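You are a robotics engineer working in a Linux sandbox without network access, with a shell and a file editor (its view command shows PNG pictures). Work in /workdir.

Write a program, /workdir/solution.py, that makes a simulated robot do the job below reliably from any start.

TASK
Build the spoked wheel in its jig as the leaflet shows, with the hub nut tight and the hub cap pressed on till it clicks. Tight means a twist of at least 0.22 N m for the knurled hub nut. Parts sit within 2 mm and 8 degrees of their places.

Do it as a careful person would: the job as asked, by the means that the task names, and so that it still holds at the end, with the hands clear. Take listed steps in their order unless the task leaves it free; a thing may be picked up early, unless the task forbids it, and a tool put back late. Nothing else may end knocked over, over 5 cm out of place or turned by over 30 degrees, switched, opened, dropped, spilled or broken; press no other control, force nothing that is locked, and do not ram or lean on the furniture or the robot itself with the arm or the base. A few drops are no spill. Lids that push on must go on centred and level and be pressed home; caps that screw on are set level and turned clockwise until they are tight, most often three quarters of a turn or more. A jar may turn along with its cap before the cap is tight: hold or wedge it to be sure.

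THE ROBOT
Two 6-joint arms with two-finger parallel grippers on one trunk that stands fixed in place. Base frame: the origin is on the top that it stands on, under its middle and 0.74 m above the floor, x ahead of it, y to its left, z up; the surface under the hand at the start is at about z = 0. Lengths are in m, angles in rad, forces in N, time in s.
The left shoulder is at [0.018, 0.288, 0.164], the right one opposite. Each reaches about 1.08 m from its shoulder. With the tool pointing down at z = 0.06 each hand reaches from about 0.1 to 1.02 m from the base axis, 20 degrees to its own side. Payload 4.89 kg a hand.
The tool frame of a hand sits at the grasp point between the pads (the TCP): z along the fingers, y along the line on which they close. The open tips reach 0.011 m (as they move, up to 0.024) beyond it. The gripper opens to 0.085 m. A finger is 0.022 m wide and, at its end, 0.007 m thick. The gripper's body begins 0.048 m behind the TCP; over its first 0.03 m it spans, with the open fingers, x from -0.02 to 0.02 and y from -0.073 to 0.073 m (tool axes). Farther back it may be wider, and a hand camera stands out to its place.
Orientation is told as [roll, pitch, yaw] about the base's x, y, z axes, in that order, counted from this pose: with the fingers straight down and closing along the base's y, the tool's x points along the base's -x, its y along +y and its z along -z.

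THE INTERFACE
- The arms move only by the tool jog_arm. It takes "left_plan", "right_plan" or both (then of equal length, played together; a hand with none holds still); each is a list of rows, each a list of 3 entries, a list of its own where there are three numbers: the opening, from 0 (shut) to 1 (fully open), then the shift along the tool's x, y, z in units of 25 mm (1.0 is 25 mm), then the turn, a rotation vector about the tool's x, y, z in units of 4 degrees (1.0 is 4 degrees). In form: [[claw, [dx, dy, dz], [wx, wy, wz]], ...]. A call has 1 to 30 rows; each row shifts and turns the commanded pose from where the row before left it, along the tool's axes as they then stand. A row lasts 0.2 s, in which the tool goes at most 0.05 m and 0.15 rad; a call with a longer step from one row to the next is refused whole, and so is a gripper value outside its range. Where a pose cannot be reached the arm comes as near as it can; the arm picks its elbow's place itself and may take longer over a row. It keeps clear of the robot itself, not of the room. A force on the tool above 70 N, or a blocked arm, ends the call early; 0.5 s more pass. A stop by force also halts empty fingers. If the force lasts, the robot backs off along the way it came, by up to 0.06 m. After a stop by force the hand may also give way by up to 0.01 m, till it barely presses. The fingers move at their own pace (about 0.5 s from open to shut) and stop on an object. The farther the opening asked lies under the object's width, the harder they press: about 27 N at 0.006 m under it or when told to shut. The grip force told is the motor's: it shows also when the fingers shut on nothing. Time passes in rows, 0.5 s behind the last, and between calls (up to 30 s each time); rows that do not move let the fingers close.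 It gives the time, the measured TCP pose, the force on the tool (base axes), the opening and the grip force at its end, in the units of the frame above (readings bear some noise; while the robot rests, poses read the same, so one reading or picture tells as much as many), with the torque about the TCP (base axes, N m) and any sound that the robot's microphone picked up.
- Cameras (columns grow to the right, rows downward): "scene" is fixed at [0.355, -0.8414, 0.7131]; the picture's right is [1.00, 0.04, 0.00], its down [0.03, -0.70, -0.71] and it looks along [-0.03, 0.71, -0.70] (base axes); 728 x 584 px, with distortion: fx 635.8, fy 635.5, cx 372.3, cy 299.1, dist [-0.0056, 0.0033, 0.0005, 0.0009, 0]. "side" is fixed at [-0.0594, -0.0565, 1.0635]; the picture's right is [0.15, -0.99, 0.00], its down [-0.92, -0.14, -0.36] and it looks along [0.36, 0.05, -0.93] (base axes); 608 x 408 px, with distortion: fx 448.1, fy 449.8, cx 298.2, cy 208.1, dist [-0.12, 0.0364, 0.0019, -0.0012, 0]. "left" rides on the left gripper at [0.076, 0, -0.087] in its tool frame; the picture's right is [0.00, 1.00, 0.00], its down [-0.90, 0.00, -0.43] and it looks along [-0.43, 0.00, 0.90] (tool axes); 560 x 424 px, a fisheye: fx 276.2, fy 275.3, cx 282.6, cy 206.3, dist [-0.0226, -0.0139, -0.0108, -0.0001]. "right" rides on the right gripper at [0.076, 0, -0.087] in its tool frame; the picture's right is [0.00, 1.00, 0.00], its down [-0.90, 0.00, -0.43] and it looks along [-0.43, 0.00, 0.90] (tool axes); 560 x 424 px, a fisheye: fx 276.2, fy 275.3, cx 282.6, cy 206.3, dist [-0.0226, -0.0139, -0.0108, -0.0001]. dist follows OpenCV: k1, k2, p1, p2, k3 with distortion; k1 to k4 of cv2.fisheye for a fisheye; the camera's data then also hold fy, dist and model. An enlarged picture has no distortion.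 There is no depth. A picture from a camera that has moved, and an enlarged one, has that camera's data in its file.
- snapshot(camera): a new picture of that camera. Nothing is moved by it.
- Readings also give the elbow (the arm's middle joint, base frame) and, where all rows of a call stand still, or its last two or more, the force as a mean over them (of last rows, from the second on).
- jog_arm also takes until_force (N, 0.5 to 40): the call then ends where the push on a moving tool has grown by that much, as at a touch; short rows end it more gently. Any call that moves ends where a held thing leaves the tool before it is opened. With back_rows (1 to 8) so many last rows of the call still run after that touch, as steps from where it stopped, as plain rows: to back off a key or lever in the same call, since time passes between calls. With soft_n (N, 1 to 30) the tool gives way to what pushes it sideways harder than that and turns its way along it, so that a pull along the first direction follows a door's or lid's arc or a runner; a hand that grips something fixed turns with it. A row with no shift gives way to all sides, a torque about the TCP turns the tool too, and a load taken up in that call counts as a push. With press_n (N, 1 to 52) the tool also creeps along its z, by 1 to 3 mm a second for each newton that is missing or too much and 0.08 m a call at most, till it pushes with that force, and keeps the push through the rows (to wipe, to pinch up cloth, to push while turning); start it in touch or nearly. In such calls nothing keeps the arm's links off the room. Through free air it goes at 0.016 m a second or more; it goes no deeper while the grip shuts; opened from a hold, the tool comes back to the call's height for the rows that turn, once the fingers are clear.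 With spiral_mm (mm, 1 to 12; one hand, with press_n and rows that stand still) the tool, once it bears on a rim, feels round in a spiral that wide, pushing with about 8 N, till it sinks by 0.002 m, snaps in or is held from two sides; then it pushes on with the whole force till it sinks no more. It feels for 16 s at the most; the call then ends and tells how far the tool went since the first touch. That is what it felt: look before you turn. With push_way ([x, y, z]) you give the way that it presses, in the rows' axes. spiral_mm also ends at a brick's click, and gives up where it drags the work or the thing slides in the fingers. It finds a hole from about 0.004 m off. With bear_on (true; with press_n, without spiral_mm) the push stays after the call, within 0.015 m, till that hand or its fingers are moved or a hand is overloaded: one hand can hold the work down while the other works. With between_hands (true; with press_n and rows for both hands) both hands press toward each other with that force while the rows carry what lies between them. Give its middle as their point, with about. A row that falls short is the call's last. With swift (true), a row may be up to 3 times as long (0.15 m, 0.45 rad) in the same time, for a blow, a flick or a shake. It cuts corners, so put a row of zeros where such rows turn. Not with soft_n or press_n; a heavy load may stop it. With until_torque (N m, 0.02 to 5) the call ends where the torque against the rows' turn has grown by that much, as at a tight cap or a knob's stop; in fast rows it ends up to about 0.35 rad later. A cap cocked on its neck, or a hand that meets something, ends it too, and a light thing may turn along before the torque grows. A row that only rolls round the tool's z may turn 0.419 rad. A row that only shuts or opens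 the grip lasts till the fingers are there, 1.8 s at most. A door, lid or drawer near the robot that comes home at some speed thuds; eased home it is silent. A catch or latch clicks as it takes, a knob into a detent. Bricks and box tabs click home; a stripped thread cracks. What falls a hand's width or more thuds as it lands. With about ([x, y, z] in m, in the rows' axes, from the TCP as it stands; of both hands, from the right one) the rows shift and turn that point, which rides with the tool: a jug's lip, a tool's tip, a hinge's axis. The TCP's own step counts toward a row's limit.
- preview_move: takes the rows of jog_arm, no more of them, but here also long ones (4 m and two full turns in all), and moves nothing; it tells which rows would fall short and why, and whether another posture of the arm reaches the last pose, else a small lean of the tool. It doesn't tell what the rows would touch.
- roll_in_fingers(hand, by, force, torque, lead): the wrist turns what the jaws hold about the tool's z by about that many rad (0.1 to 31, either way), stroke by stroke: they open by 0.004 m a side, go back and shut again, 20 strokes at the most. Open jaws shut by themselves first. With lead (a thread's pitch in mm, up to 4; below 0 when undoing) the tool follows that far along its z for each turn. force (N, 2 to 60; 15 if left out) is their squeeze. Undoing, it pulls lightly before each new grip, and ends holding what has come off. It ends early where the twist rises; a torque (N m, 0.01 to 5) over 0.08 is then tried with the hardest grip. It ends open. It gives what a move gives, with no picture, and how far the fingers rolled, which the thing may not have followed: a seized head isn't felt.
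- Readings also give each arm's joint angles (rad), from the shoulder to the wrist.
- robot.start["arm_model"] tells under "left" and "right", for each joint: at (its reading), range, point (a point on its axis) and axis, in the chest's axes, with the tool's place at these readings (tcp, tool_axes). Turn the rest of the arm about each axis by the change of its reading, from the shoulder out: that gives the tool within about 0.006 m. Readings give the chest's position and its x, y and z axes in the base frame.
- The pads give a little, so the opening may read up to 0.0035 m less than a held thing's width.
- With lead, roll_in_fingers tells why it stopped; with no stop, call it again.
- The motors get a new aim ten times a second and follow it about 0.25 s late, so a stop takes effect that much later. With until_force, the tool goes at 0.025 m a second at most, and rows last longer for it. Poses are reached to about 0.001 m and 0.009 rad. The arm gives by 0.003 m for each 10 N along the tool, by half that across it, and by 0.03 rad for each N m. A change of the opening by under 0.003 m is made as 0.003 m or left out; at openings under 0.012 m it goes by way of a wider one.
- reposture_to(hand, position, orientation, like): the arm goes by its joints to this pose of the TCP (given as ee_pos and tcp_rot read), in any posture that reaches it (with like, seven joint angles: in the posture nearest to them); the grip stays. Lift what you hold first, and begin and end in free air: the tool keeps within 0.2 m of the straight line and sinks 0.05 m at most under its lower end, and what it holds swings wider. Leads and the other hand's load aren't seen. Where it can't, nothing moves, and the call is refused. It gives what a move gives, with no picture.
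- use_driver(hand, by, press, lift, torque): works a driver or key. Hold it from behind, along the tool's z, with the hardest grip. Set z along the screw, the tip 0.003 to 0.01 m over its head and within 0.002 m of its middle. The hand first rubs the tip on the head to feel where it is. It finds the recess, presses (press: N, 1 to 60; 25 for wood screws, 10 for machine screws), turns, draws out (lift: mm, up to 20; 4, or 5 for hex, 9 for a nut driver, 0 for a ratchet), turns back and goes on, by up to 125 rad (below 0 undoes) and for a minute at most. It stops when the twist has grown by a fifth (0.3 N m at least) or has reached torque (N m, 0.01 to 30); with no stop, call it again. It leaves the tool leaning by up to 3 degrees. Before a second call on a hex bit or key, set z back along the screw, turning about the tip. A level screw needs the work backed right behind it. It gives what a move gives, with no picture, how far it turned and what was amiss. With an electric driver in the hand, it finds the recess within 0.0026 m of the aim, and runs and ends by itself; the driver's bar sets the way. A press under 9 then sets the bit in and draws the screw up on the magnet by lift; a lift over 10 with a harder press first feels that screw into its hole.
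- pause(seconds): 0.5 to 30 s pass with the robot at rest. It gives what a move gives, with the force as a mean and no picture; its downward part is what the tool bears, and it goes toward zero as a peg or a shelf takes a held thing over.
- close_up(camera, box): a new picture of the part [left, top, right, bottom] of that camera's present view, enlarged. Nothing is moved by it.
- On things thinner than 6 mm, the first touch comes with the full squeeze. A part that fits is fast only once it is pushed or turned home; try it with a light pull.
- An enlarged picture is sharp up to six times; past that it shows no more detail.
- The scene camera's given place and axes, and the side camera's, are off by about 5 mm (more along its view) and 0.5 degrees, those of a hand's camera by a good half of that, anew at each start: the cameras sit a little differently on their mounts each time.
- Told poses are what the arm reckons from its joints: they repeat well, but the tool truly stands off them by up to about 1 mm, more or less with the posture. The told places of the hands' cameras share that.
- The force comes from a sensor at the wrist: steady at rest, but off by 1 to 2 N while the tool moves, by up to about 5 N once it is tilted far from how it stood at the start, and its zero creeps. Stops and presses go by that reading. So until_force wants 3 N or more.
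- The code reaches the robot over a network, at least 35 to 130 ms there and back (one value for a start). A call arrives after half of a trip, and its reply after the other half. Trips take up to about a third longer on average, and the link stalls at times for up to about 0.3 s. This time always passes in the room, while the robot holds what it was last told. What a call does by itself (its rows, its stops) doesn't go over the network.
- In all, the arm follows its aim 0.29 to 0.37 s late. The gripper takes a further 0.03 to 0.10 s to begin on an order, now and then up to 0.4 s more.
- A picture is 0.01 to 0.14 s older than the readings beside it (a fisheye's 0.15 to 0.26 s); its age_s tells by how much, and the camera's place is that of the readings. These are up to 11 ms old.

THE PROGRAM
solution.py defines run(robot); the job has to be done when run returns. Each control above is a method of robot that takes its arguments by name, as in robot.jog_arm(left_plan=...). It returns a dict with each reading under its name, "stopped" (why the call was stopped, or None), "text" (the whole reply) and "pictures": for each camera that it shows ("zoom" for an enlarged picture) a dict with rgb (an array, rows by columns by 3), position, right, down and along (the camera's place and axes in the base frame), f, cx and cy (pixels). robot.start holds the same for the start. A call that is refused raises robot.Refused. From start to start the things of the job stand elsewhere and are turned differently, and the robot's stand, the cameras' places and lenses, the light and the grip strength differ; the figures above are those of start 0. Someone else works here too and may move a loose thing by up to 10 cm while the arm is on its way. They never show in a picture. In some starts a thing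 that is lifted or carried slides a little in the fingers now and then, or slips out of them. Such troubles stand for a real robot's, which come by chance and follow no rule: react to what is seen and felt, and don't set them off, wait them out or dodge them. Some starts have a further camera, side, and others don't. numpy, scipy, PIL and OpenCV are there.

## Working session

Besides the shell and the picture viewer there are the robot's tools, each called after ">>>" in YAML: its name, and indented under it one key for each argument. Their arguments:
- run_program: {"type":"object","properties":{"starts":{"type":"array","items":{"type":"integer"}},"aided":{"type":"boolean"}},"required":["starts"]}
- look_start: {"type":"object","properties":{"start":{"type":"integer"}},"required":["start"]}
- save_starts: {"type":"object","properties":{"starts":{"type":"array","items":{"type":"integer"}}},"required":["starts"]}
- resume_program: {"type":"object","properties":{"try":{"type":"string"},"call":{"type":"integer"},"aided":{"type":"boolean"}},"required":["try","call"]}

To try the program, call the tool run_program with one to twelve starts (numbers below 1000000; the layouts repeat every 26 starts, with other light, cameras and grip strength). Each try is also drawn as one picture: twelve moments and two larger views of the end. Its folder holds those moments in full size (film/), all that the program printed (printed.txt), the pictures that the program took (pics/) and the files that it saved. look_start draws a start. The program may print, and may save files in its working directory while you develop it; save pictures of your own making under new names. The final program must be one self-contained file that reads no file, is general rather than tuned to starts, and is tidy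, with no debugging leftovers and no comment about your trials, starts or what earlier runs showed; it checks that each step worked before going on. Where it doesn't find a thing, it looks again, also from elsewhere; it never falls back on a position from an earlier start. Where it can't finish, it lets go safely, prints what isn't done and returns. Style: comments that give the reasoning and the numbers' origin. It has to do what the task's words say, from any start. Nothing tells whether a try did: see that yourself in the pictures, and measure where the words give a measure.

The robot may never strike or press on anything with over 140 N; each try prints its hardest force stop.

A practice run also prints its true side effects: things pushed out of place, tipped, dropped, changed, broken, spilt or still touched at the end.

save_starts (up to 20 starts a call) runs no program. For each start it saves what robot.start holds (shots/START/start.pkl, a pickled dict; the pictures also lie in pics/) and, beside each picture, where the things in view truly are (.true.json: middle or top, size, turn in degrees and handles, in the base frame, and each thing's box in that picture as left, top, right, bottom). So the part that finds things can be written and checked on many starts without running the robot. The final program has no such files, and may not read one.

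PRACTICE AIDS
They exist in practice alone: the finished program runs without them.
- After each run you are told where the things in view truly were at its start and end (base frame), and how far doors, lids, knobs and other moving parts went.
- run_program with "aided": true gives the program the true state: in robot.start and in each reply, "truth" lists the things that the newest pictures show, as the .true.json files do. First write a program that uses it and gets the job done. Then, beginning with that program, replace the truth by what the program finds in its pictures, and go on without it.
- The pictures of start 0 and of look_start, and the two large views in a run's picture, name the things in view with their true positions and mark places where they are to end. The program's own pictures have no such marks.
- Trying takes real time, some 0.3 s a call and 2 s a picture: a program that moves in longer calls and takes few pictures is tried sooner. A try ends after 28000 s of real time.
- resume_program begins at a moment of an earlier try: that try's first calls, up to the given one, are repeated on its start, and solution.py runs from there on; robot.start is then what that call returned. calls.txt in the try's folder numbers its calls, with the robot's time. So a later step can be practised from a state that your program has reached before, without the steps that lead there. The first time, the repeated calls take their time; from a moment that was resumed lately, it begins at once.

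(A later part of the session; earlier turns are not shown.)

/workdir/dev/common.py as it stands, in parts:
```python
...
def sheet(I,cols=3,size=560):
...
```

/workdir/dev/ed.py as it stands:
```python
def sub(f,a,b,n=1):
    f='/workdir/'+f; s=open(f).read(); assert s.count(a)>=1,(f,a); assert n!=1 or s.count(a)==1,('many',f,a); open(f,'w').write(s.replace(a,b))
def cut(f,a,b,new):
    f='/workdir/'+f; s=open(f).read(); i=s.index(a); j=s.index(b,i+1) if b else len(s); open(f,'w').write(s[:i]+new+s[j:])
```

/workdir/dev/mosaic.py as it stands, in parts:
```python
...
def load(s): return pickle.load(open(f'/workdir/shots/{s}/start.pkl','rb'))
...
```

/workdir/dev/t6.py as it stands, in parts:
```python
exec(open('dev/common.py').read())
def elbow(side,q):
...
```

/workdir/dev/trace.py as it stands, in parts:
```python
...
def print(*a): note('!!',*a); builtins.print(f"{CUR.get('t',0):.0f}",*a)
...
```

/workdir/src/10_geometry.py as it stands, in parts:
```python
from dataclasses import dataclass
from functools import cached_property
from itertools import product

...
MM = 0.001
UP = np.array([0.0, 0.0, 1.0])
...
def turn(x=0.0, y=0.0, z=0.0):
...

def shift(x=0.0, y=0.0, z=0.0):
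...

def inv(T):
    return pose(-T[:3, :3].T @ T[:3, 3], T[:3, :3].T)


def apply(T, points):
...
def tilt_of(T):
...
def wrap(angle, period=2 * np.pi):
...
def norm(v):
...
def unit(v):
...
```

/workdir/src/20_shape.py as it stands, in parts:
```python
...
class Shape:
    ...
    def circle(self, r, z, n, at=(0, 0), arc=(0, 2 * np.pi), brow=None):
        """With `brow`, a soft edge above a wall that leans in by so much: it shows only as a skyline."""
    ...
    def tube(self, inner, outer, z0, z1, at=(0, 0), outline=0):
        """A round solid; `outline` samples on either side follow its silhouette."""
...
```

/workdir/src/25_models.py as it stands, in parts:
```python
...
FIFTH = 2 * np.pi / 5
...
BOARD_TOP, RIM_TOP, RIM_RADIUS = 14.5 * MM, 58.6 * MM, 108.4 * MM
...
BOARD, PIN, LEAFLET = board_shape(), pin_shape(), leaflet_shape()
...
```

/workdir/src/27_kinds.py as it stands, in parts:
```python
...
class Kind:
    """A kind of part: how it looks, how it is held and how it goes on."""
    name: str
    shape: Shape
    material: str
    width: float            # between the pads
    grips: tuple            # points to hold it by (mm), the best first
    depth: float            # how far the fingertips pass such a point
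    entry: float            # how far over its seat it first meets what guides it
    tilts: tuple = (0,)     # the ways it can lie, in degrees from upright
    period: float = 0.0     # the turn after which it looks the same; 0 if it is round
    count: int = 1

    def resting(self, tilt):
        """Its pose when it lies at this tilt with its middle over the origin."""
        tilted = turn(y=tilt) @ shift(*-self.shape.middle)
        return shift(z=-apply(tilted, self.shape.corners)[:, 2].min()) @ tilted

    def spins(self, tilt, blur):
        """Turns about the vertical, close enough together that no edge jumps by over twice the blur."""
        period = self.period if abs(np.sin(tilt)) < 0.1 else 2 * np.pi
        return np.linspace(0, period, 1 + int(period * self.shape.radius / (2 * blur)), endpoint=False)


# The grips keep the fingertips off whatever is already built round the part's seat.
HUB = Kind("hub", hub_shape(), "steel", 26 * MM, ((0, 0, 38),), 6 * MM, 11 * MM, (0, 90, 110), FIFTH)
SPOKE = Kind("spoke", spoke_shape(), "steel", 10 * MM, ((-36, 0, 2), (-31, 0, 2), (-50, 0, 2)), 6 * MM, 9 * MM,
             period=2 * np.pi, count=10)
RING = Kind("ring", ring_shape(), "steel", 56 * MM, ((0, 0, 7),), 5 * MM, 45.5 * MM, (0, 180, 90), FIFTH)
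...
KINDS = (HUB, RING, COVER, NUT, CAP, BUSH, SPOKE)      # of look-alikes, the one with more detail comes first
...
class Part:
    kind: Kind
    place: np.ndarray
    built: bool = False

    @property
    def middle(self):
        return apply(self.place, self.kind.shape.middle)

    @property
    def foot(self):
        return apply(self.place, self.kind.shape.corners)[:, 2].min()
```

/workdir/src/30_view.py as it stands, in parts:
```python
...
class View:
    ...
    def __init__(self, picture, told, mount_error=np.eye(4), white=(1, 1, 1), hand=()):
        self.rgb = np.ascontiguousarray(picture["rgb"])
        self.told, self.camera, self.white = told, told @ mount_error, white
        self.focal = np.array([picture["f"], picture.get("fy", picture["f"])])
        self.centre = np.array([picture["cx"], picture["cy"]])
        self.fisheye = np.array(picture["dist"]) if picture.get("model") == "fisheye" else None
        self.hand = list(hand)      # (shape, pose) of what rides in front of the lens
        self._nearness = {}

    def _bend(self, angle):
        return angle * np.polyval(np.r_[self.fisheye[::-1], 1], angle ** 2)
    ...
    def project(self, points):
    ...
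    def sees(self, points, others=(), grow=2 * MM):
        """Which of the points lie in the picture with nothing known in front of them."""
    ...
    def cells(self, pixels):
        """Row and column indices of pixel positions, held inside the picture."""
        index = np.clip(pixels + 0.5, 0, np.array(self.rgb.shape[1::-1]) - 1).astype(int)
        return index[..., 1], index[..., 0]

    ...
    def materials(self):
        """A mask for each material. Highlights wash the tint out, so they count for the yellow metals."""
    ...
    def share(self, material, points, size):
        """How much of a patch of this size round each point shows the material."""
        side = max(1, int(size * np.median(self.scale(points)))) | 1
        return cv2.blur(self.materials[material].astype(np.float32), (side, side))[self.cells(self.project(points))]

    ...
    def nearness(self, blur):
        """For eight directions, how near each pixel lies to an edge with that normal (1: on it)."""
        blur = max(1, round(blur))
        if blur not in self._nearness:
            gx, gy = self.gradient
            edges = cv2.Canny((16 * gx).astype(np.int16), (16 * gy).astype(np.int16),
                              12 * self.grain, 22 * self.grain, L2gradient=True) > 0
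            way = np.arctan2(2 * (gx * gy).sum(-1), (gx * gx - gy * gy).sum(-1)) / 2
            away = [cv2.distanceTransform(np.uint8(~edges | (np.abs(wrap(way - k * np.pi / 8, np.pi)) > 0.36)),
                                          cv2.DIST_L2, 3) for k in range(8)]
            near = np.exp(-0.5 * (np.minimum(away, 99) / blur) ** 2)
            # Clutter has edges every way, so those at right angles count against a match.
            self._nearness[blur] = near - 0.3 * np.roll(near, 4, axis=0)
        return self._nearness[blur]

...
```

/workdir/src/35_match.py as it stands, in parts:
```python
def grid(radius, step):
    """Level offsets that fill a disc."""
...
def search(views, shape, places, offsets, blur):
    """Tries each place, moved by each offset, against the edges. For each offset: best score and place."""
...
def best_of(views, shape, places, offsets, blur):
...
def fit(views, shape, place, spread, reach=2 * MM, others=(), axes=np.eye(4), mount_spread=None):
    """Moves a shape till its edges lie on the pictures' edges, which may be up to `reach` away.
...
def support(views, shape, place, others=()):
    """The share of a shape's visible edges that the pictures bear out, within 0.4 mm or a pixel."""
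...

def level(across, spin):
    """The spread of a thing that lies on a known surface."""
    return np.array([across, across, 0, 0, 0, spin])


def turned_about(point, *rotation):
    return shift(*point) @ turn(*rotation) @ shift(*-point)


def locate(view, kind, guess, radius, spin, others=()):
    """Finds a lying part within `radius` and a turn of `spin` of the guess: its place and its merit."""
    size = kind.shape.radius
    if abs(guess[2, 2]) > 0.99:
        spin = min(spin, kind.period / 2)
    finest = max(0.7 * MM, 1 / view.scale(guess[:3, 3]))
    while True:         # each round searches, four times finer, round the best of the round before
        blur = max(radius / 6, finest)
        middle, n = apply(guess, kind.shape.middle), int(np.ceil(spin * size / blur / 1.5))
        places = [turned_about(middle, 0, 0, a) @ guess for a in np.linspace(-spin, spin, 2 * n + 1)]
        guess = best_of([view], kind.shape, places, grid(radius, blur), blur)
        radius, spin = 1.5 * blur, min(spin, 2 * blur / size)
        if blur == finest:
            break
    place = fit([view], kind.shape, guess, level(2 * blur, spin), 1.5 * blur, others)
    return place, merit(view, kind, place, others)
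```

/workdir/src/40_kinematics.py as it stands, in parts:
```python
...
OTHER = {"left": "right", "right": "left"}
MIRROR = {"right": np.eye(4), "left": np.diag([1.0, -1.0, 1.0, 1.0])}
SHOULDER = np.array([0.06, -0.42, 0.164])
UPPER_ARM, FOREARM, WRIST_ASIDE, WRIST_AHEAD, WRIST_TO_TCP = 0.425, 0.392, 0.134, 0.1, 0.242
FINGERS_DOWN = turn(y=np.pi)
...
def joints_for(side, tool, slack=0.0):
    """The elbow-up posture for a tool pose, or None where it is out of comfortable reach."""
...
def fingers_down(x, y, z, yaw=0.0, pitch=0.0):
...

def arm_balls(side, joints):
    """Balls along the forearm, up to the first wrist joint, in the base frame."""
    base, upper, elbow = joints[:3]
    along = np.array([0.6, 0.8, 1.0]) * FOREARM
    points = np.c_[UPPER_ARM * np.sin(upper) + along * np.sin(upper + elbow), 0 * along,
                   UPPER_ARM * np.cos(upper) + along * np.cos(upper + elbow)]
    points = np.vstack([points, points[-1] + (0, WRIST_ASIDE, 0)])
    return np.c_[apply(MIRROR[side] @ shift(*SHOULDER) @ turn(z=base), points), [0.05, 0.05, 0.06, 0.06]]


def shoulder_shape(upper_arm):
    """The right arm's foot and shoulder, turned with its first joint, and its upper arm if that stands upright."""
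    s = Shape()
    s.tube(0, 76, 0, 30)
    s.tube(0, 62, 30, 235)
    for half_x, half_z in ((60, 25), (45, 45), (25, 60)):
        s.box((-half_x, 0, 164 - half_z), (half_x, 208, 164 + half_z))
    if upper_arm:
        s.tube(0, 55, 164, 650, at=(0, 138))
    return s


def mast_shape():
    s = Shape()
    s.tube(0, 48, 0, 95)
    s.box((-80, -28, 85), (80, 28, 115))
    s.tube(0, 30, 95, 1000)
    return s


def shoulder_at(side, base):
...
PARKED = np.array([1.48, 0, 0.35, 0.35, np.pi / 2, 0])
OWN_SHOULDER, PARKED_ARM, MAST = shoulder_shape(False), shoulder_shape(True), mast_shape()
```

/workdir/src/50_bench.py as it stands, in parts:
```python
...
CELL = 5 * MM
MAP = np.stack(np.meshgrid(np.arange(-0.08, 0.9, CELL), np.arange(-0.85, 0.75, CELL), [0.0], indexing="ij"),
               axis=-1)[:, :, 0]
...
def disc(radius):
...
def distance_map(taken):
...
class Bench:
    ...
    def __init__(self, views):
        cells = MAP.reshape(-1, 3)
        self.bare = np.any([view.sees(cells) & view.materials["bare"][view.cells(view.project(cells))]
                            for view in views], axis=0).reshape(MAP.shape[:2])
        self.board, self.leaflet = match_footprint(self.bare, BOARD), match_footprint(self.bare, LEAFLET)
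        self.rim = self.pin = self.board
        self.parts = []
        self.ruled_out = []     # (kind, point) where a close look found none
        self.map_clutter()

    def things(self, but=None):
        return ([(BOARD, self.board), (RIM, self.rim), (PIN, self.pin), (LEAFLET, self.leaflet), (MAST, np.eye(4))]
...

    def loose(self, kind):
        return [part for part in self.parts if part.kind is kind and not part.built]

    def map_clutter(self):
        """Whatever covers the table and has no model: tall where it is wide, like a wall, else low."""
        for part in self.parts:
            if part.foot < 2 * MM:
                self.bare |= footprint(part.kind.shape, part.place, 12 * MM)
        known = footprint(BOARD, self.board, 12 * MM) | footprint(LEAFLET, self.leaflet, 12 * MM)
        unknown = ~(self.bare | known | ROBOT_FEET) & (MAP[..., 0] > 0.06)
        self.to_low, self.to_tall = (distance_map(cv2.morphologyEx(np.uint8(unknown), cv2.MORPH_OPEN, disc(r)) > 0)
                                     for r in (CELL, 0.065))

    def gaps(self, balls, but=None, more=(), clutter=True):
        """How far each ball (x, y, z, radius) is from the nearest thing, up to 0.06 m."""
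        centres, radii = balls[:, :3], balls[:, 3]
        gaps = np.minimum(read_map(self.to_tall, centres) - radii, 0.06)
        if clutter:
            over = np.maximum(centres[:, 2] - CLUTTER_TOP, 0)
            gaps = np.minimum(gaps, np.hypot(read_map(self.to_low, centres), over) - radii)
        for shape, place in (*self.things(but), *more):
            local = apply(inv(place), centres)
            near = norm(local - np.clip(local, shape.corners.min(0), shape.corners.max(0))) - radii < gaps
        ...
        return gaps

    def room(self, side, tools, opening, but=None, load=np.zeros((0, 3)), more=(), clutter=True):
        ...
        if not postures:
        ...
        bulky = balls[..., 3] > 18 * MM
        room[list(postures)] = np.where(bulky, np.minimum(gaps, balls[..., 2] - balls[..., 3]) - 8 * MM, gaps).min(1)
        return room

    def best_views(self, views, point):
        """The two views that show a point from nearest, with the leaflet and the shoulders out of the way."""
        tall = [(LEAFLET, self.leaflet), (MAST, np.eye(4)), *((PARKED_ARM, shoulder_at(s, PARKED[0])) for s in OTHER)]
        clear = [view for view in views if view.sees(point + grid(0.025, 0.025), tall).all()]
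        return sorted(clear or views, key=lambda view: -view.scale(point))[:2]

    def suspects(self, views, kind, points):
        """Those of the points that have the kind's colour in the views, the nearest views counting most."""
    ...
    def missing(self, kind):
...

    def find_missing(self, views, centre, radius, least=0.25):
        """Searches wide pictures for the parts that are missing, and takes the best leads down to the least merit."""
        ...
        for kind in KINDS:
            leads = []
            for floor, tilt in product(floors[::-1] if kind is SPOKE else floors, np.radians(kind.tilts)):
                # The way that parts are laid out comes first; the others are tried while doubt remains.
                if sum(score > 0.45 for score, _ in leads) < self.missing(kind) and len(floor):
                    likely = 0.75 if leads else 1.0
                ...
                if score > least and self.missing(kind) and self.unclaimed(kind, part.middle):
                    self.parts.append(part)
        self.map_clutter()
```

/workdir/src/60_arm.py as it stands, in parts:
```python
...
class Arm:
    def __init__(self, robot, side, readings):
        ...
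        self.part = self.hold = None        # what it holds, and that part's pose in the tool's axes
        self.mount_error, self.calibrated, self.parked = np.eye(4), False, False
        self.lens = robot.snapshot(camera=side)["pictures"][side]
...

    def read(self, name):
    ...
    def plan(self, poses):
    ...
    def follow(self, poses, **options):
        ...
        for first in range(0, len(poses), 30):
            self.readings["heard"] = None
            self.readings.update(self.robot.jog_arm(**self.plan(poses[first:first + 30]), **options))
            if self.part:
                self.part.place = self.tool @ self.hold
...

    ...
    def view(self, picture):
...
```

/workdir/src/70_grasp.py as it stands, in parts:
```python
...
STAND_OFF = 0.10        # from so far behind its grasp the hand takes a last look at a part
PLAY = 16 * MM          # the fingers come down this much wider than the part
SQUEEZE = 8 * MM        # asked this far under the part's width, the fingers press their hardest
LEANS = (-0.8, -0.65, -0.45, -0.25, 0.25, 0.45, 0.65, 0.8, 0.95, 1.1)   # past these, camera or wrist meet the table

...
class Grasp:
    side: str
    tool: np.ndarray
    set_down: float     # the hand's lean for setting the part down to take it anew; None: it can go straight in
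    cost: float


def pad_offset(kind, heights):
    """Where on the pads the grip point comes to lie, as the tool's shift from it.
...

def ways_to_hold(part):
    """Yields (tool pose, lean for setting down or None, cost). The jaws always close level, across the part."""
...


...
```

```bash
cd /workdir && python3 -c "
import json,glob
for n in range(0,32):
    o=[]
    for c in ('side','scene'):
        f=glob.glob(f'shots/{n}/pics/*_{c}.json')
        if f: d=json.load(open(f[0])); o.append(c+str([round(x,2) for x in d['position']]))
    print(n,*o,end=' | ')
"
cat > dev/t8.py <<'E'
exec(open('dev/common.py').read())
import json
I=[]
for n in (13,14,2,7,9,16):
    f=glob.glob(f'shots/{n}/pics/*_scene.json')[0]; d=json.load(open(f)); im=cv2.imread(f.replace('.json','.png'))
    R=np.array([d['right'],d['down'],d['along']]); P=np.array([(0,0,z) for z in np.arange(0,1,.03)]); c=(P-d['position'])@R.T; c=c[c[:,2]>.1]
    for u in c[:,:2]/c[:,2:]*d['f']+(d['cx'],d['cy']): cv2.circle(im,tuple(u.astype(int).tolist()),3,(255,0,255),-1)
    I.append(cv2.resize(im,(480,380)))
sheet(I,3,480)
E
python3 dev/t8.py
```

```text
0 side[-0.06, -0.06, 1.06] scene[0.35, -0.84, 0.71] | 1 side[0.3, -0.8, 0.92] scene[-0.1, -0.01, 0.84] | 2 side[0.24, -1.22, 0.81] scene[-0.1, -0.01, 0.84] | 3 side[0.22, -0.87, 0.67] scene[-0.41, -1.36, 1.03] | 4 side[-0.28, -1.31, 1.1] scene[-0.01, -0.74, 0.69] | 5 side[0.4, -0.61, 0.91] scene[-0.1, -0.0, 0.84] | 6 side[-0.3, -0.96, 0.88] scene[0.62, -1.42, 1.1] | 7 side[-0.5, -1.8, 1.39] scene[0.24, -0.92, 0.71] | 8 side[0.2, -0.84, 0.76] scene[-0.36, -1.31, 1.2] | 9 side[-0.66, -1.17, 1.16] scene[0.36, -1.52, 1.16] | 10 side[0.06, 0.01, 1.11] scene[0.58, -0.98, 1.08] | 11 side[0.54, -0.84, 0.7] scene[-0.24, -1.1, 0.88] | 12 side[-0.03, 0.09, 1.09] scene[0.39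, -1.18, 0.81] | 13 side[-0.05, -0.02, 1.12] scene[-0.34, -1.27, 1.24] | 14 side[-1.08, -2.52, 1.35] scene[0.53, -0.91, 0.85] | 15 side[0.07, -1.47, 1.05] scene[0.16, -0.83, 0.67] | 16 side[0.01, 0.13, 1.07] scene[0.43, -0.59, 0.88] | 17 side[-0.43, -1.81, 1.36] scene[0.28, -1.13, 0.97] | 18 side[-0.08, -0.04, 1.1] scene[0.13, -0.81, 0.7] | 19 side[0.04, 0.08, 1.08] scene[0.25, -1.02, 1.52] | 20 side[-0.02, 0.04, 1.06] scene[0.2, -0.83, 1.19] | 21 side[-0.1, 0.05, 1.1] scene[0.53, -0.99, 1.58] | 22 | 23 side[0.27, -1.38, 1.17] scene[0.07, -0.88, 0.46] | 24 side[-0.21, -1.62, 0.79] scene[0.21, -0.86, 0.77] | 25 side[-0.55, -1.9, 1.07] scene[-0.43, -0.89, 1.49] | 26 side[0.06, 0.07, 1.1] scene[-0.47, -0.86, 1.49] | 27 side[-0.67, -2.07, 0.77] scene[0.46, -1.22, 1.49] | 28 side[0.0, 0.05, 1.07] scene[0.22, -0.91, 1.19] | 29 side[-0.51, -1.78, 1.38] scene[0.24, -0.87, 0.72] | 30 side[-0.15, -1.44, 0.99] scene[0.06, -0.81, 0.63] | 31 side[-0.09, -0.0, 1.06] scene[0.1, -0.62, 0.87] | 
```

View /workdir/view/s.jpg

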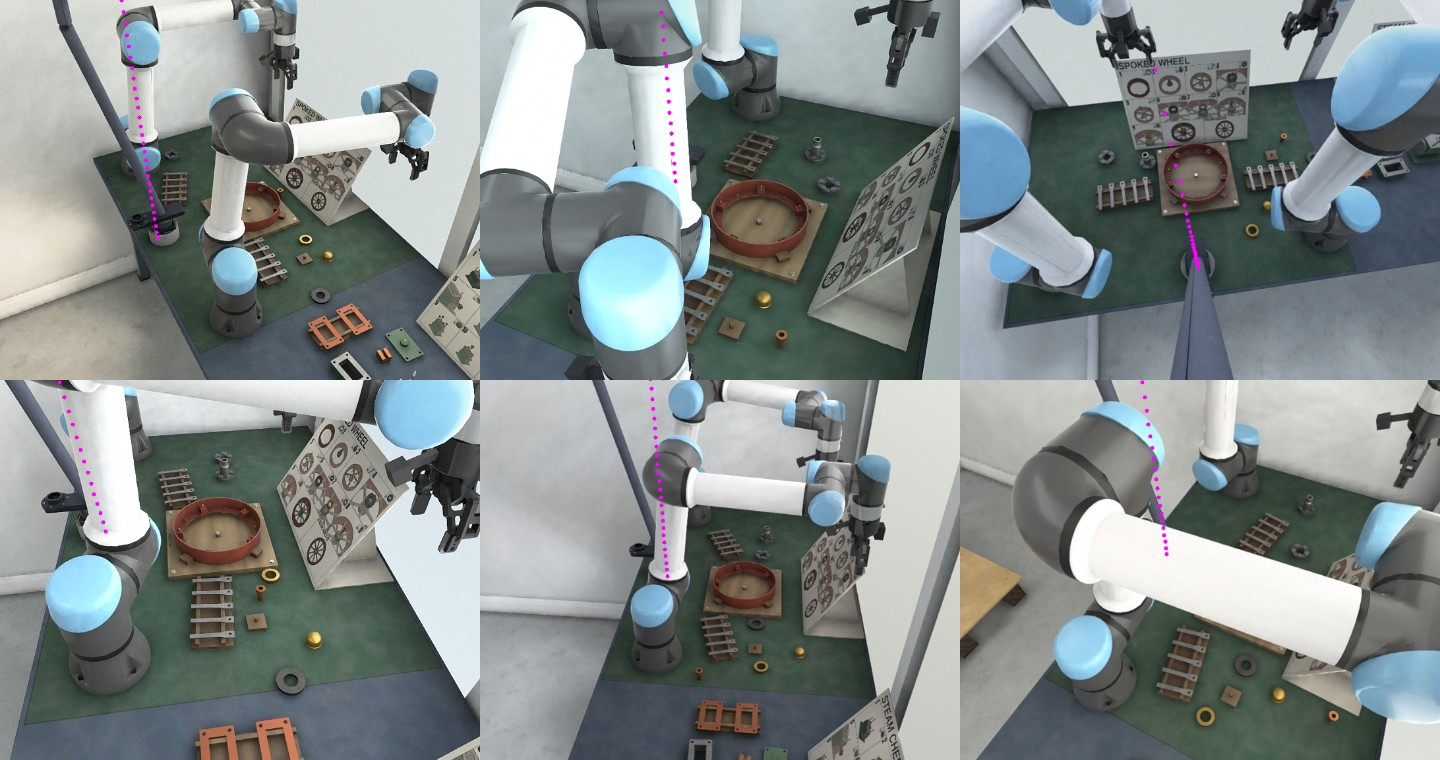

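```bash
cd /workdir && cat > dev/t8.py <<'E'
exec(open('dev/common.py').read())
import json
for n,pts in ((13,[(65,28),(100,100),(135,175),(150,210),(128,220),(185,213)]),(9,[(93,2),(125,80),(158,158),(150,170)]),(7,[(12,2),(70,105),(42,125)])):
    f=glob.glob(f'shots/{n}/pics/*_scene.json')[0]; d=json.load(open(f)); im=cv2.imread(f.replace('.json','.png'))
    R=np.array([d['right'],d['down'],d['along']]); o=np.array(d['position'])
    for p in pts:
        u=np.array(p)*(im.shape[1]/480,im.shape[0]/380); r=np.r_[(u-(d['cx'],d['cy']))/d['f'],1]@R
        print(n,o-r*o[1]/r[1])
E
python3 dev/t8.py; grep -h "snap\|click\|thud" runs/021_start{0,1,4,8,10,11}/trace.txt | cut -c1-210
```

```text
13 [-0.145  0.     0.766]
13 [-0.098  0.     0.56 ]
13 [-0.04  -0.     0.288]
13 [-0.011  0.     0.135]
13 [-0.086  0.     0.123]
13 [0.106 0.    0.074]
9 [-0.232  0.     0.703]
9 [-0.171  0.     0.458]
9 [-0.094  0.     0.163]
9 [-0.129  0.     0.109]
7 [-0.09   0.     0.395]
7 [-0.049  0.     0.151]
7 [-0.131  0.     0.1  ]
 323.6     * jog_arm 201 {} | stopped in row 22 (left hand): the held thing left the tool; the commanded pose is now the measured one | thud  [451.6 211.2 145.4] [0.6, -0.9, -0.7] [0.11, 0.1, 0.01] 0.0485
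 918.8     * jog_arm 648 {'press_n': 20} | None | snap  [307.2 -36.  116.7] [-2.8, 4.0, 19.0] [0.08, 0.15, 0.0] 0.0
 821.1     * jog_arm 480 {'press_n': 20} | None | snap  [306.4 -35.6 117.2] [-4.1, 3.9, 18.8] [0.13, -0.01, 0.02] 0.0
 902.6     * jog_arm 538 {'press_n': 20} | None | snap  [306.2 -34.6 116.2] [-3.9, -2.7, 19.6] [-0.17, 0.05, -0.02] 0.0
 825.9     * jog_arm 525 {'press_n': 20} | None | snap  [306.8 -36.4 116.2] [-3.3, 4.1, 18.8] [0.11, 0.09, 0.02] 0.0
 774.5     * jog_arm 462 {'press_n': 35} | None | snap  [306.6 -84.5 116.5] [-7.3, -6.7, 36.0] [-0.02, 0.26, 0.01] 0.0
 126.8     * jog_arm 68 {} | stopped in row 10 (right hand): the held thing left the tool; the commanded pose is now the measured one | thud  [342.1 -35.2 144.3] [-0.1, 0.2, 0.2] [0.01, -0.01, 0.0] 0.0019
```

```bash
cd /workdir && cp -r src dev/old/src_021 && cat > /tmp/e1.py <<'E'
exec(open('/workdir/dev/ed.py').read())
sub('src/10_geometry.py','from dataclasses import dataclass\n','from contextlib import suppress\nfrom copy import copy\nfrom dataclasses import dataclass\n')
sub('src/10_geometry.py','from itertools import product','from itertools import cycle, product')
# ---- kinds
f='src/27_kinds.py'
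sub(f,"    count: int = 1\n","    count: int = 1\n    spare_grips: tuple = ()     # points to get it out of a tight place by, but no good for setting it in\n")
sub(f,"""

# The grips keep""",'''
    def attitudes(self, blur):
        """Poses, with its middle at the origin, for every way that it may lie propped on other things."""
        step = 2 * blur / self.shape.radius
        if self is SPOKE:       # one end on the rim's top and one on the table make 0.7 rad
            turns = product(np.arange(0, 2 * np.pi, step), np.linspace(-0.6, 0.6, 7))
        else:                   # a washer looks the same either way up
            most = np.pi if self.tilts[1:] else np.pi / 2
            turns = [(spin, tilt) for tilt in np.linspace(0, most, 2 + int(most / step))
                     for spin in np.linspace(0, 2 * np.pi, 1 + int(2 * np.pi * np.sin(tilt) / step), endpoint=False)]
        return [turn(z=spin) @ turn(y=tilt) @ shift(*-self.shape.middle) for spin, tilt in turns]


# The grips keep''')
sub(f,"period=2 * np.pi, count=10)","period=2 * np.pi, count=10, spare_grips=((-63, 0, 2), (-76, 0, 2)))")
sub(f,"    built: bool = False\n","    built: bool = False\n    stray: bool = False     # it fell or was moved, and may be propped on something\n")
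sub(f,"""[:, 2].min()


# ---""" if False else """        return apply(self.place, self.kind.shape.corners)[:, 2].min()
""",'''        return apply(self.place, self.kind.shape.corners)[:, 2].min()

    def laid_on(self, floor):
        """The pose in which it comes to rest on a level surface of this height, from just over it."""
        tilt = min(np.radians(self.kind.tilts), key=lambda t: abs(t - tilt_of(self.place)))
        about = unit(np.cross(UP, self.place[:3, 2]))
        level_part = Part(self.kind, turned_about(self.middle, *about * (tilt - tilt_of(self.place))) @ self.place)
        return shift(z=floor - level_part.foot) @ level_part.place
''')
cut('src/35_match.py','def turned_about','def locate','')
sub('src/10_geometry.py','def inv(T):','def turned_about(point, *rotation):\n    return shift(*point) @ turn(*rotation) @ shift(*-point)\n\n\ndef inv(T):')
# ---- view
f='src/30_view.py'
sub(f,"""        self._nearness = {}

""",'''        self.blank, self._nearness = np.zeros(self.rgb.shape[:2], bool), {}

    def without(self, parts):
        """This view with the known parts blanked out, so that a search doesn't find them again."""
        blank, other = np.zeros(self.blank.shape, np.uint8), copy(self)
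        for part in parts:
            corners = apply(part.place, part.kind.shape.corners)
            if self.sees(corners).any():
                cv2.fillConvexPoly(blank, cv2.convexHull(np.int32(self.project(corners) + 0.5)), 1)
        other.blank, other._nearness = cv2.dilate(blank, np.ones((5, 5))) > 0, {}
        return other

''')
sub(f,"        return cv2.blur(self.materials[material].astype(np.float32), (side, side))[self.cells(self.project(points))]",
"        tinted = np.float32(self.materials[material] & ~self.blank)\n        return cv2.blur(tinted, (side, side))[self.cells(self.project(points))]")
sub(f,"L2gradient=True) > 0\n","L2gradient=True) > 0\n            edges &= ~self.blank\n")
# ---- kinematics
f='src/40_kinematics.py'
cut(f,'def arm_balls','def shoulder_shape','''def arm_balls(side, joints):
    """Balls along the forearm, and beside its ends for the elbow and the first wrist joint, in the base frame."""
    base, upper, elbow = joints[:3]
    along, aside, radii = np.array([(0, 1, 0.06), (0, 0, 0.06), (0.6, 0, 0.05), (0.8, 0, 0.05), (1, 0, 0.06),
                                    (1, 1, 0.06)]).T
    points = np.c_[UPPER_ARM * np.sin(upper) + along * FOREARM * np.sin(upper + elbow), aside * WRIST_ASIDE,
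                   UPPER_ARM * np.cos(upper) + along * FOREARM * np.cos(upper + elbow)]
    return np.c_[apply(MIRROR[side] @ shift(*SHOULDER) @ turn(z=base), points), radii]


''')
sub(f,"    s.tube(0, 30, 95, 1000)\n","    for k in range(9):      # the pole leans back by a fifth\n        s.tube(0, 32, 95 + 100 * k, 195 + 100 * k, at=(-20 * k, 0))\n")
# ---- bench
f='src/50_bench.py'
sub(f,"        self.map_clutter()\n\n    def things","        self.tried = []         # tool poses of the grasps tried in the present step\n        self.map_clutter()\n\n    def things")
cut(f,"        self.to_low, self.to_tall = (","    def gaps",'''        low, tall = (cv2.morphologyEx(np.uint8(unknown), cv2.MORPH_OPEN, disc(r)) > 0 for r in (CELL, 0.065))
        # A side wall runs on beside the robot, where an elbow can swing into it, about 20 mm off the table's edge.
        wall = tall[np.abs(MAP[:, 0, 0] - 0.35) < 0.12].all(0, keepdims=True)
        self.to_low, self.to_tall = distance_map(low), distance_map(tall | (cv2.erode(np.uint8(wall), disc(0.02)) > 0))

''')
sub(f,"""        room[list(postures)] = np.where(bulky, np.minimum(gaps, balls[..., 2] - balls[..., 3]) - 8 * MM, gaps).min(1)
""","""        over = balls[..., 2] - balls[..., 3]
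        room[list(postures)] = (np.where(bulky | (over < MM), np.minimum(gaps, over), gaps) - 8 * MM * bulky).min(1)
""")
sub(f,"""        tall = [(LEAFLET, self.leaflet), (MAST, np.eye(4)), *((PARKED_ARM, shoulder_at(s, PARKED[0])) for s in OTHER)]
        clear = [view for view in views if view.sees(point + grid(0.025, 0.025), tall).all()]""",
"""        clear = [view for view in views if view.sees(point + grid(0.025, 0.025), self.tall_things()).all()]""")
sub(f,"    def loose(self, kind):","""    def tall_things(self):
        return [(LEAFLET, self.leaflet), (MAST, np.eye(4)), *((PARKED_ARM, shoulder_at(s, PARKED[0])) for s in OTHER)]

    def loose(self, kind):""")
sub(f,"def find_missing(self, views, centre, radius, least=0.25):","def find_missing(self, views, centre, radius, least):")
sub(f,"            leads = []\n","            leads, sure = [], 0.7 if kind is SPOKE else 0.45     # an empty rack looks a little like spokes\n")
sub(f,"score > 0.45 for score","score > sure for score")
open('/workdir/'+f,'a').write('')
sub(f,"""                    self.parts.append(part)
        self.map_clutter()
""",'''                    self.parts.append(part)
        self.map_clutter()

    def leads_in_space(self, views, kind, points):
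        """The poses of any height and tilt that fit best what the known parts leave unexplained in the views."""
        views = [view.without(self.parts) for view in views]
        points, attitudes, guesses = self.suspects(views, kind, points), kind.attitudes(3 * MM), []
        tiles = np.floor(points / 0.1)
        for tile in np.unique(tiles, axis=0):
            some = points[(tiles == tile).all(1)]
            centre = some.mean(0)
            scores, which = search(views, kind.shape, [shift(*centre) @ a for a in attitudes], some - centre, 2.5 * MM)
            guesses += zip(scores, some, which)
        leads = []
        for _, point, k in sorted(guesses, key=lambda guess: -guess[0])[:300]:
            place = shift(*point) @ attitudes[k]
            if len(leads) < 10 and all(apart(kind.shape, place, other) > 12 * MM for other in leads):
                leads.append(place)
        return leads

    def settle_lead(self, views, kind, place):
        """Fits a lead freely to all the views, and lays it on a surface that it then nearly rests on: (merit, place)."""
        others = self.things()
        for reach in (5 * MM, 2.5 * MM):
            place = fit(views, kind.shape, place, np.array([4, 4, 4, 200, 200, 200]) * MM, reach, others)
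            if kind.period == FIFTH:
                place = best_of(views, kind.shape, [place @ turn(z=k * FIFTH / 18) for k in range(18)], grid(0, 1), MM)
        places = [(0.0, place)]
        for floor in (0, BOARD_TOP):
            laid = Part(kind, place).laid_on(floor)
            if apart(kind.shape, laid, place) < 5 * MM:
                places.append((0.05, fit(views, kind.shape, laid, level(2 * MM, 0.05), 2 * MM, others)))
        # The arm's errors differ from view to view, so each view may shift the part a little before it judges.
        return max(((bonus + np.mean([self.judge(view, kind, place) for view in views]), place) for bonus, place in places),
                   key=lambda result: result[0])

    def judge(self, view, kind, place):
        place = fit([view], kind.shape, place, level(MM, 0), 1.5 * MM, self.things())
        return support([view], kind.shape, place, self.things())

    def find_strays(self, views, centre, radius):
        """Searches close-ups from several sides for missing parts, which may lie any way on top of other things."""
        for part in [part for part in self.parts if not part.built]:      # what fell may have knocked others away
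            if all(view.sees(part.middle + grid(0.04, 0.04), self.tall_things()).all() for view in views):
                place, score = max((locate(view, part.kind, part.place, 8 * MM, 0.15, self.things(part)) for view in views),
                                   key=lambda result: result[1])
                part.place = place
                if score < 0.5:
                    self.parts.remove(part)
        points = np.concatenate([(*centre[:2], z * MM) + grid(radius, 4 * MM) for z in range(2, 75, 5)])
        for kind in KINDS:
            while self.missing(kind):
                leads = self.leads_in_space(views, kind, points)
                score, place = max((self.settle_lead(views, kind, lead) for lead in leads),
                                   key=lambda result: result[0], default=(0, None))
                if score < 0.5:
                    break
                self.parts.append(Part(kind, place, stray=True))
        self.map_clutter()
''')
sub('src/35_match.py','def level(across','''def apart(shape, place, other):
    """How far the shape's farthest point moves from one place to the other."""
    return norm(apply(place, shape.corners) - apply(other, shape.corners)).max()


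def level(across''')
# ---- arm
f='src/60_arm.py'
sub(f,"""            self.readings["heard"] = None
            self.readings.update(self.robot.jog_arm(**self.plan(poses[first:first + 30]), **options))
""","""            reply = self.robot.jog_arm(**self.plan(poses[first:first + 30]), **options)
            self.readings.update(reply)
            self.clicked |= any(sound in str(reply.get("heard")) for sound in ("snap", "click"))
""")
sub(f,"self.mount_error, self.calibrated, self.parked = np.eye(4), False, False","self.mount_error = np.eye(4)\n        self.calibrated = self.parked = self.clicked = False")
# ---- grasp
f='src/70_grasp.py'
sub(f,"PLAY = 16 * MM          # the fingers come down this much wider than the part","PLAYS = (16 * MM, 7 * MM)       # the fingers come down this much wider than the part; the less, where it is tight")
sub(f,"-0.25, 0.25, 0.45, 0.65, 0.8, 0.95, 1.1)   # past these, camera or wrist meet the table","-0.25, 0, 0.25, 0.45, 0.65, 0.8, 0.95, 1.1)    # farther, camera or wrist meet the table")
sub(f,"    tool: np.ndarray\n","    tool: np.ndarray\n    opening: float\n")
cut(f,'def ways_to_hold',None,'''def straight_holds(part):
    """Yields (tool pose, None, cost) for the holds in which the part can go straight to its seat.

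    A slight lean, or a bank across a thin spoke, takes the hand's bulk away from what stands close by.
    """
    kind = part.kind
    # A spoke that doesn't lie flat on the table or the jig's board is borne at its ends, with room under its middle.
    flat = kind is SPOKE and min(abs(part.middle[2] - floor - 2 * MM) for floor in (0, BOARD_TOP)) < 1.5 * MM
    spins, banks = ((0, np.pi), (0, -0.17, 0.17)) if kind is SPOKE else (np.arange(24) * np.pi / 12, (0,))
    for lean in (0, -0.25, 0.25):
        offset = pad_offset(kind, [(lean, 2 * MM if flat else kind.depth + 1.5 * MM)])
        for (rank, grip), spin, bank in product(enumerate(np.array(kind.grips) * MM), spins, banks):
            tool = part.place @ fingers_down(*grip, spin, lean) @ turn(x=bank) @ offset
            if tilt_of(tool @ FINGERS_DOWN) < 0.8:
                yield tool, None, 0.5 * rank + (8 if flat else 3) * abs(lean) + 6 * abs(bank) + tilt_of(tool @ FINGERS_DOWN)


def passing_holds(part):
    """Yields (tool pose, lean, cost) for holds, with the jaws closing level, from which the part is set down
    in the open, as nearly upright as the wrist can turn it."""
    kind, axis = part.kind, part.place[:3, 2]
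    if kind is SPOKE or abs(axis[2]) < 0.96:
        along = part.place[:3, 0] if kind is SPOKE else axis
        yaws = np.arctan2(along[1], along[0]) + np.array([0, np.pi])
    else:
        yaws = np.arange(24) * np.pi / 12
    rests = [(sign * tilt, kind.resting(tilt)) for tilt in np.radians(sorted(kind.tilts)) for sign in (1, -1)]
    for (rank, grip), yaw, lean in product(enumerate(np.array(kind.grips + kind.spare_grips) * MM), yaws, LEANS):
        point = apply(part.place, grip)
        tilt = np.arctan2(axis @ (np.cos(yaw), np.sin(yaw), 0), axis[2])
        for rest, resting in rests:
            after = wrap(lean + rest - tilt)
            if LEANS[0] - 0.01 < after < LEANS[-1] + 0.01 and abs(rest) < max(abs(tilt) - 0.5, 0.1):
                offset = pad_offset(kind, [(lean, point[2] - part.foot), (after, apply(resting, grip)[2])])
                if offset is not None:
                    cost = 4 + 2 * abs(rest) + abs(after - 0.1) + abs(lean) + 0.5 * rank
                    yield fingers_down(*point, yaw, lean) @ offset, after, cost
                break


def grasps_of(bench, part, arm):
    """All grasps with room for the hand, the best first: upright, roomy, untried, and with the arm that is at work."""
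    holds, grasps = [*straight_holds(part), *passing_holds(part)], []
    for side, play in product(OTHER, PLAYS):
        opening = part.kind.width + play
        rooms = bench.room(side, [hold[0] for hold in holds], opening, part, clutter=False)
        some = [hold for hold, room in zip(holds, rooms) if room > 0.5 * MM]
        tools = [tool @ shift(z=-back) for tool, _, _ in some for back in (5 * MM, 0.03, STAND_OFF)]
        rooms = bench.room(side, tools, opening, part, clutter=False).reshape(-1, 3).min(1)
        # The clutter's true shape isn't known, so it only counts against a grasp; the fingers feel their way.
        likely = bench.room(side, tools, opening, part).reshape(-1, 3).min(1) if part.foot < BOARD_TOP / 2 else rooms
        for (tool, after, cost), room, guess in zip(some, rooms, likely):
            joints = joints_for(side, tool)
            if room > 0.5 * MM and joints is not None and joints_for(side, tool @ shift(z=-STAND_OFF)) is not None:
                cost += 0.1 * abs(joints[5] - arm.joints[5]) if side == arm.side else 1.5
                cost += 2 * np.clip(1 - guess / (12 * MM), 0, 1.6) ** 2 + 0.5 * (1 - guess / 0.06) + (play < PLAYS[0])
                cost += 3 * sum(norm((tool - old)[:3, 3]) < 12 * MM and abs(tool[:3, 1] @ old[:3, 1]) > 0.9
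                                for old in bench.tried)
                grasps.append(Grasp(side, tool, opening, after, cost + 0.03 * joints[5] ** 2))
    return sorted(grasps, key=lambda grasp: grasp.cost)


''')
E
python3 /tmp/e1.py && ./build.sh
```

```text
1746 solution.py
```

```bash
cd /workdir && grep -h -A2 press_cap runs/021_start{0,1,4,8,10,17,24}/trace.txt | grep touch; grep -h -B12 askew runs/021_start*/trace.txt | grep -v "in_hand\|look_at_wheel RIM\|preview" | cut -c1-190 | tail -44; grep -h roll_in runs/021_start{0,1}/trace.txt | cut -c1-330
```

```text
 916.4     touch True [ 0.6 -0.1  4.4] F [ 0.3 -0.2  0.5]
 818.8     touch True [-0.  -0.3  4.8] F [-0.6  0.2  1.9]
 900.3     touch True [0.4 0.2 4.1] F [-0.3  0.5  2. ]
 823.6     touch True [0.6 0.  4.2] F [0.6 0.2 1.4]
 769.9     touch True [0.4 0.  4.3] F [ 0.5 -0.4  2.3]
 740.9     touch True [-0.2  0.3  3.3] F [-1.6 -0.1  1. ]
 857.2     touch True [0.4 0.2 4.5] F [1.1 0.1 0.1]
 510.1     touch False [-0.3  0.3  0.2] F [-0.8 -0.1  0.7]
 513.3   took right [ 272.9 -184.3   40.3] yaw -0.7 tilt 0.0 None cost 1.8 op 0.01 18.5
 516.2   inhand [-7.9  0.5  7.1] [0.  0.2 0.1]
 516.2     #74 look_at_wheel ring [306.3 -35.7  31. ] yaw 36.7 tilt 0.0 sup 0.82 
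 523.3     touch True [ 0.6  0.3 15.7] F [-0.5 -0.3  0.9]
 528.5     * jog_arm 347 {'press_n': 10, 'spiral_mm': 3} | stopped in row 5 (right hand): it sank and bears again, or is held from two sides; the commanded pose is now the measured one | Non
 534.6     * jog_arm 348 {'press_n': 10, 'spiral_mm': 3} | stopped in row 5 (right hand): it sank and bears again, or is held from two sides; the commanded pose is now the measured one | Non
 534.6   seated [389.9 -94.5  42. ] yaw -34.8 tilt 5.7 short -1.2
 539.7     #75 check_seat spoke [387.8 -92.4  43.2] yaw -34.6 tilt 0.0 sup 0.88 
 539.7 !! upper spoke 5: the spoke lies askew in its seat
--
 454.9 take ring [462.6 275.7   0. ] yaw 22.0 tilt 0.0 ring
 459.9     #59 look_at ring [463.5 276.2   0. ] yaw 22.7 tilt 0.0 sup 0.92 
 464.6     touch False [0.8 0.1 0.8] F [ 0.4 -0.3  0.2]
 468.4   took left [463.5 276.2  21.7] yaw -30.0 tilt 0.0 None cost 0.1 op 0.0559 42.3
 472.7   inhand [0.  0.4 0.1] [-0.   0.   0.2]
 472.7     #62 look_at_wheel hub [306.3 -35.6  14.5] yaw -70.7 tilt 0.0 sup 0.87 
 479.6     touch True [ 0.3 -0.1  3.8] F [ 0.9 -0.3 -2.2]
 479.6   seated [306.5 -35.7  31.8] yaw -35.3 tilt 0.0 short 0.8
 484.0     #63 check_seat ring [306.7 -35.6  31. ] yaw -41.1 tilt 0.0 sup 0.89 
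 484.0 !! ring: the ring lies askew in its seat
--
 369.4     #58 look_at spoke [ 291.7 -379.5   20. ] yaw 4.5 tilt 0.0 sup 0.91 
 374.2     touch False [-0.1 -0.3  1.2] F [ 0.1 -0.5  0.5]
 377.2   took left [ 255.8 -382.3   40.3] yaw 4.5 tilt 0.0 None cost 0.4 op 0.0099 24.9
 385.2   inhand [-1.   0.3  0.1] [ 0.  0. -0.]
 385.2     #61 look_at_wheel ring [305.3 -85.   31. ] yaw 35.9 tilt 0.0 sup 0.76 
 389.1     touch True [ 0.2 -0.6 10.4] F [-0.2 -0.1 -0.4]
 399.1     * jog_arm 270 {'press_n': 10, 'spiral_mm': 3} | stopped in row 5 (left hand): it sank and bears again, or is held from two sides; the commanded pose is now the measured one | None
 399.1   seated [206.9 -85.2  40.4] yaw 179.2 tilt 1.7 short -2.8
 403.3     #62 check_seat spoke [207.6 -85.2  43.2] yaw 179.3 tilt 0.0 sup 0.91 
 403.3 !! upper spoke 3: the spoke lies askew in its seat
--
 436.5     #58 look_at spoke [ 295.7 -262.1   20. ] yaw -0.7 tilt 0.0 sup 0.93 
 441.4     touch False [0.3 0.1 0.8] F [-0.9  0.2  1. ]
 444.5   took left [ 259.7 -261.6   40.3] yaw -0.7 tilt 0.0 None cost 0.6 op 0.0099 17.3
 452.2   inhand [0.2 0.2 0.2] [0. 3. 0.]
 452.2     #61 look_at_wheel ring [306.2 -34.9  31. ] yaw 35.8 tilt 0.0 sup 0.73 
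 456.8     touch True [-0.2 -0.3  5.1] F [0.1 0.5 2. ]
 462.8     * jog_arm 290 {'press_n': 10, 'spiral_mm': 3} | stopped in row 5 (left hand): it sank and bears again, or is held from two sides; the commanded pose is now the measured one | None
 462.8   seated [208.6 -36.1  43.5] yaw -179.7 tilt 1.2 short 0.3
 467.0     #62 check_seat spoke [208.1 -36.4  43.2] yaw -179.7 tilt 0.0 sup 0.94 
 467.0 !! upper spoke 3: the spoke lies askew in its seat
 736.5     * roll_in_fingers 441 {'hand': 'left', 'by': 12, 'lead': 1.5, 'torque': 0.35} | None | None 12.008 [306.1 -34.3  85.2] [0.0, -1.3, 0.1] [0.15, -0.02, 0.0] 0.0614
 775.9     * roll_in_fingers 442 {'hand': 'left', 'by': 12, 'lead': 1.5, 'torque': 0.35} | the twist at the wrist rose to the torque asked for | None 6.912 [306.4 -34.1  84.9] [0.0, -0.1, 0.1] [-0.02, -0.01, -0.01] 0.0614
 658.9     * roll_in_fingers 397 {'hand': 'left', 'by': 12, 'lead': 1.5, 'torque': 0.35} | None | None 12.008 [307.  -34.9  84.7] [0.2, 0.0, 0.3] [0.01, 0.06, 0.0] 0.0619
 697.7     * roll_in_fingers 398 {'hand': 'left', 'by': 12, 'lead': 1.5, 'torque': 0.35} | the twist at the wrist rose to the torque asked for | None 7.418 [306.5 -34.8  83.9] [0.3, -0.3, 0.2] [0.04, 0.05, 0.01] 0.0623
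```

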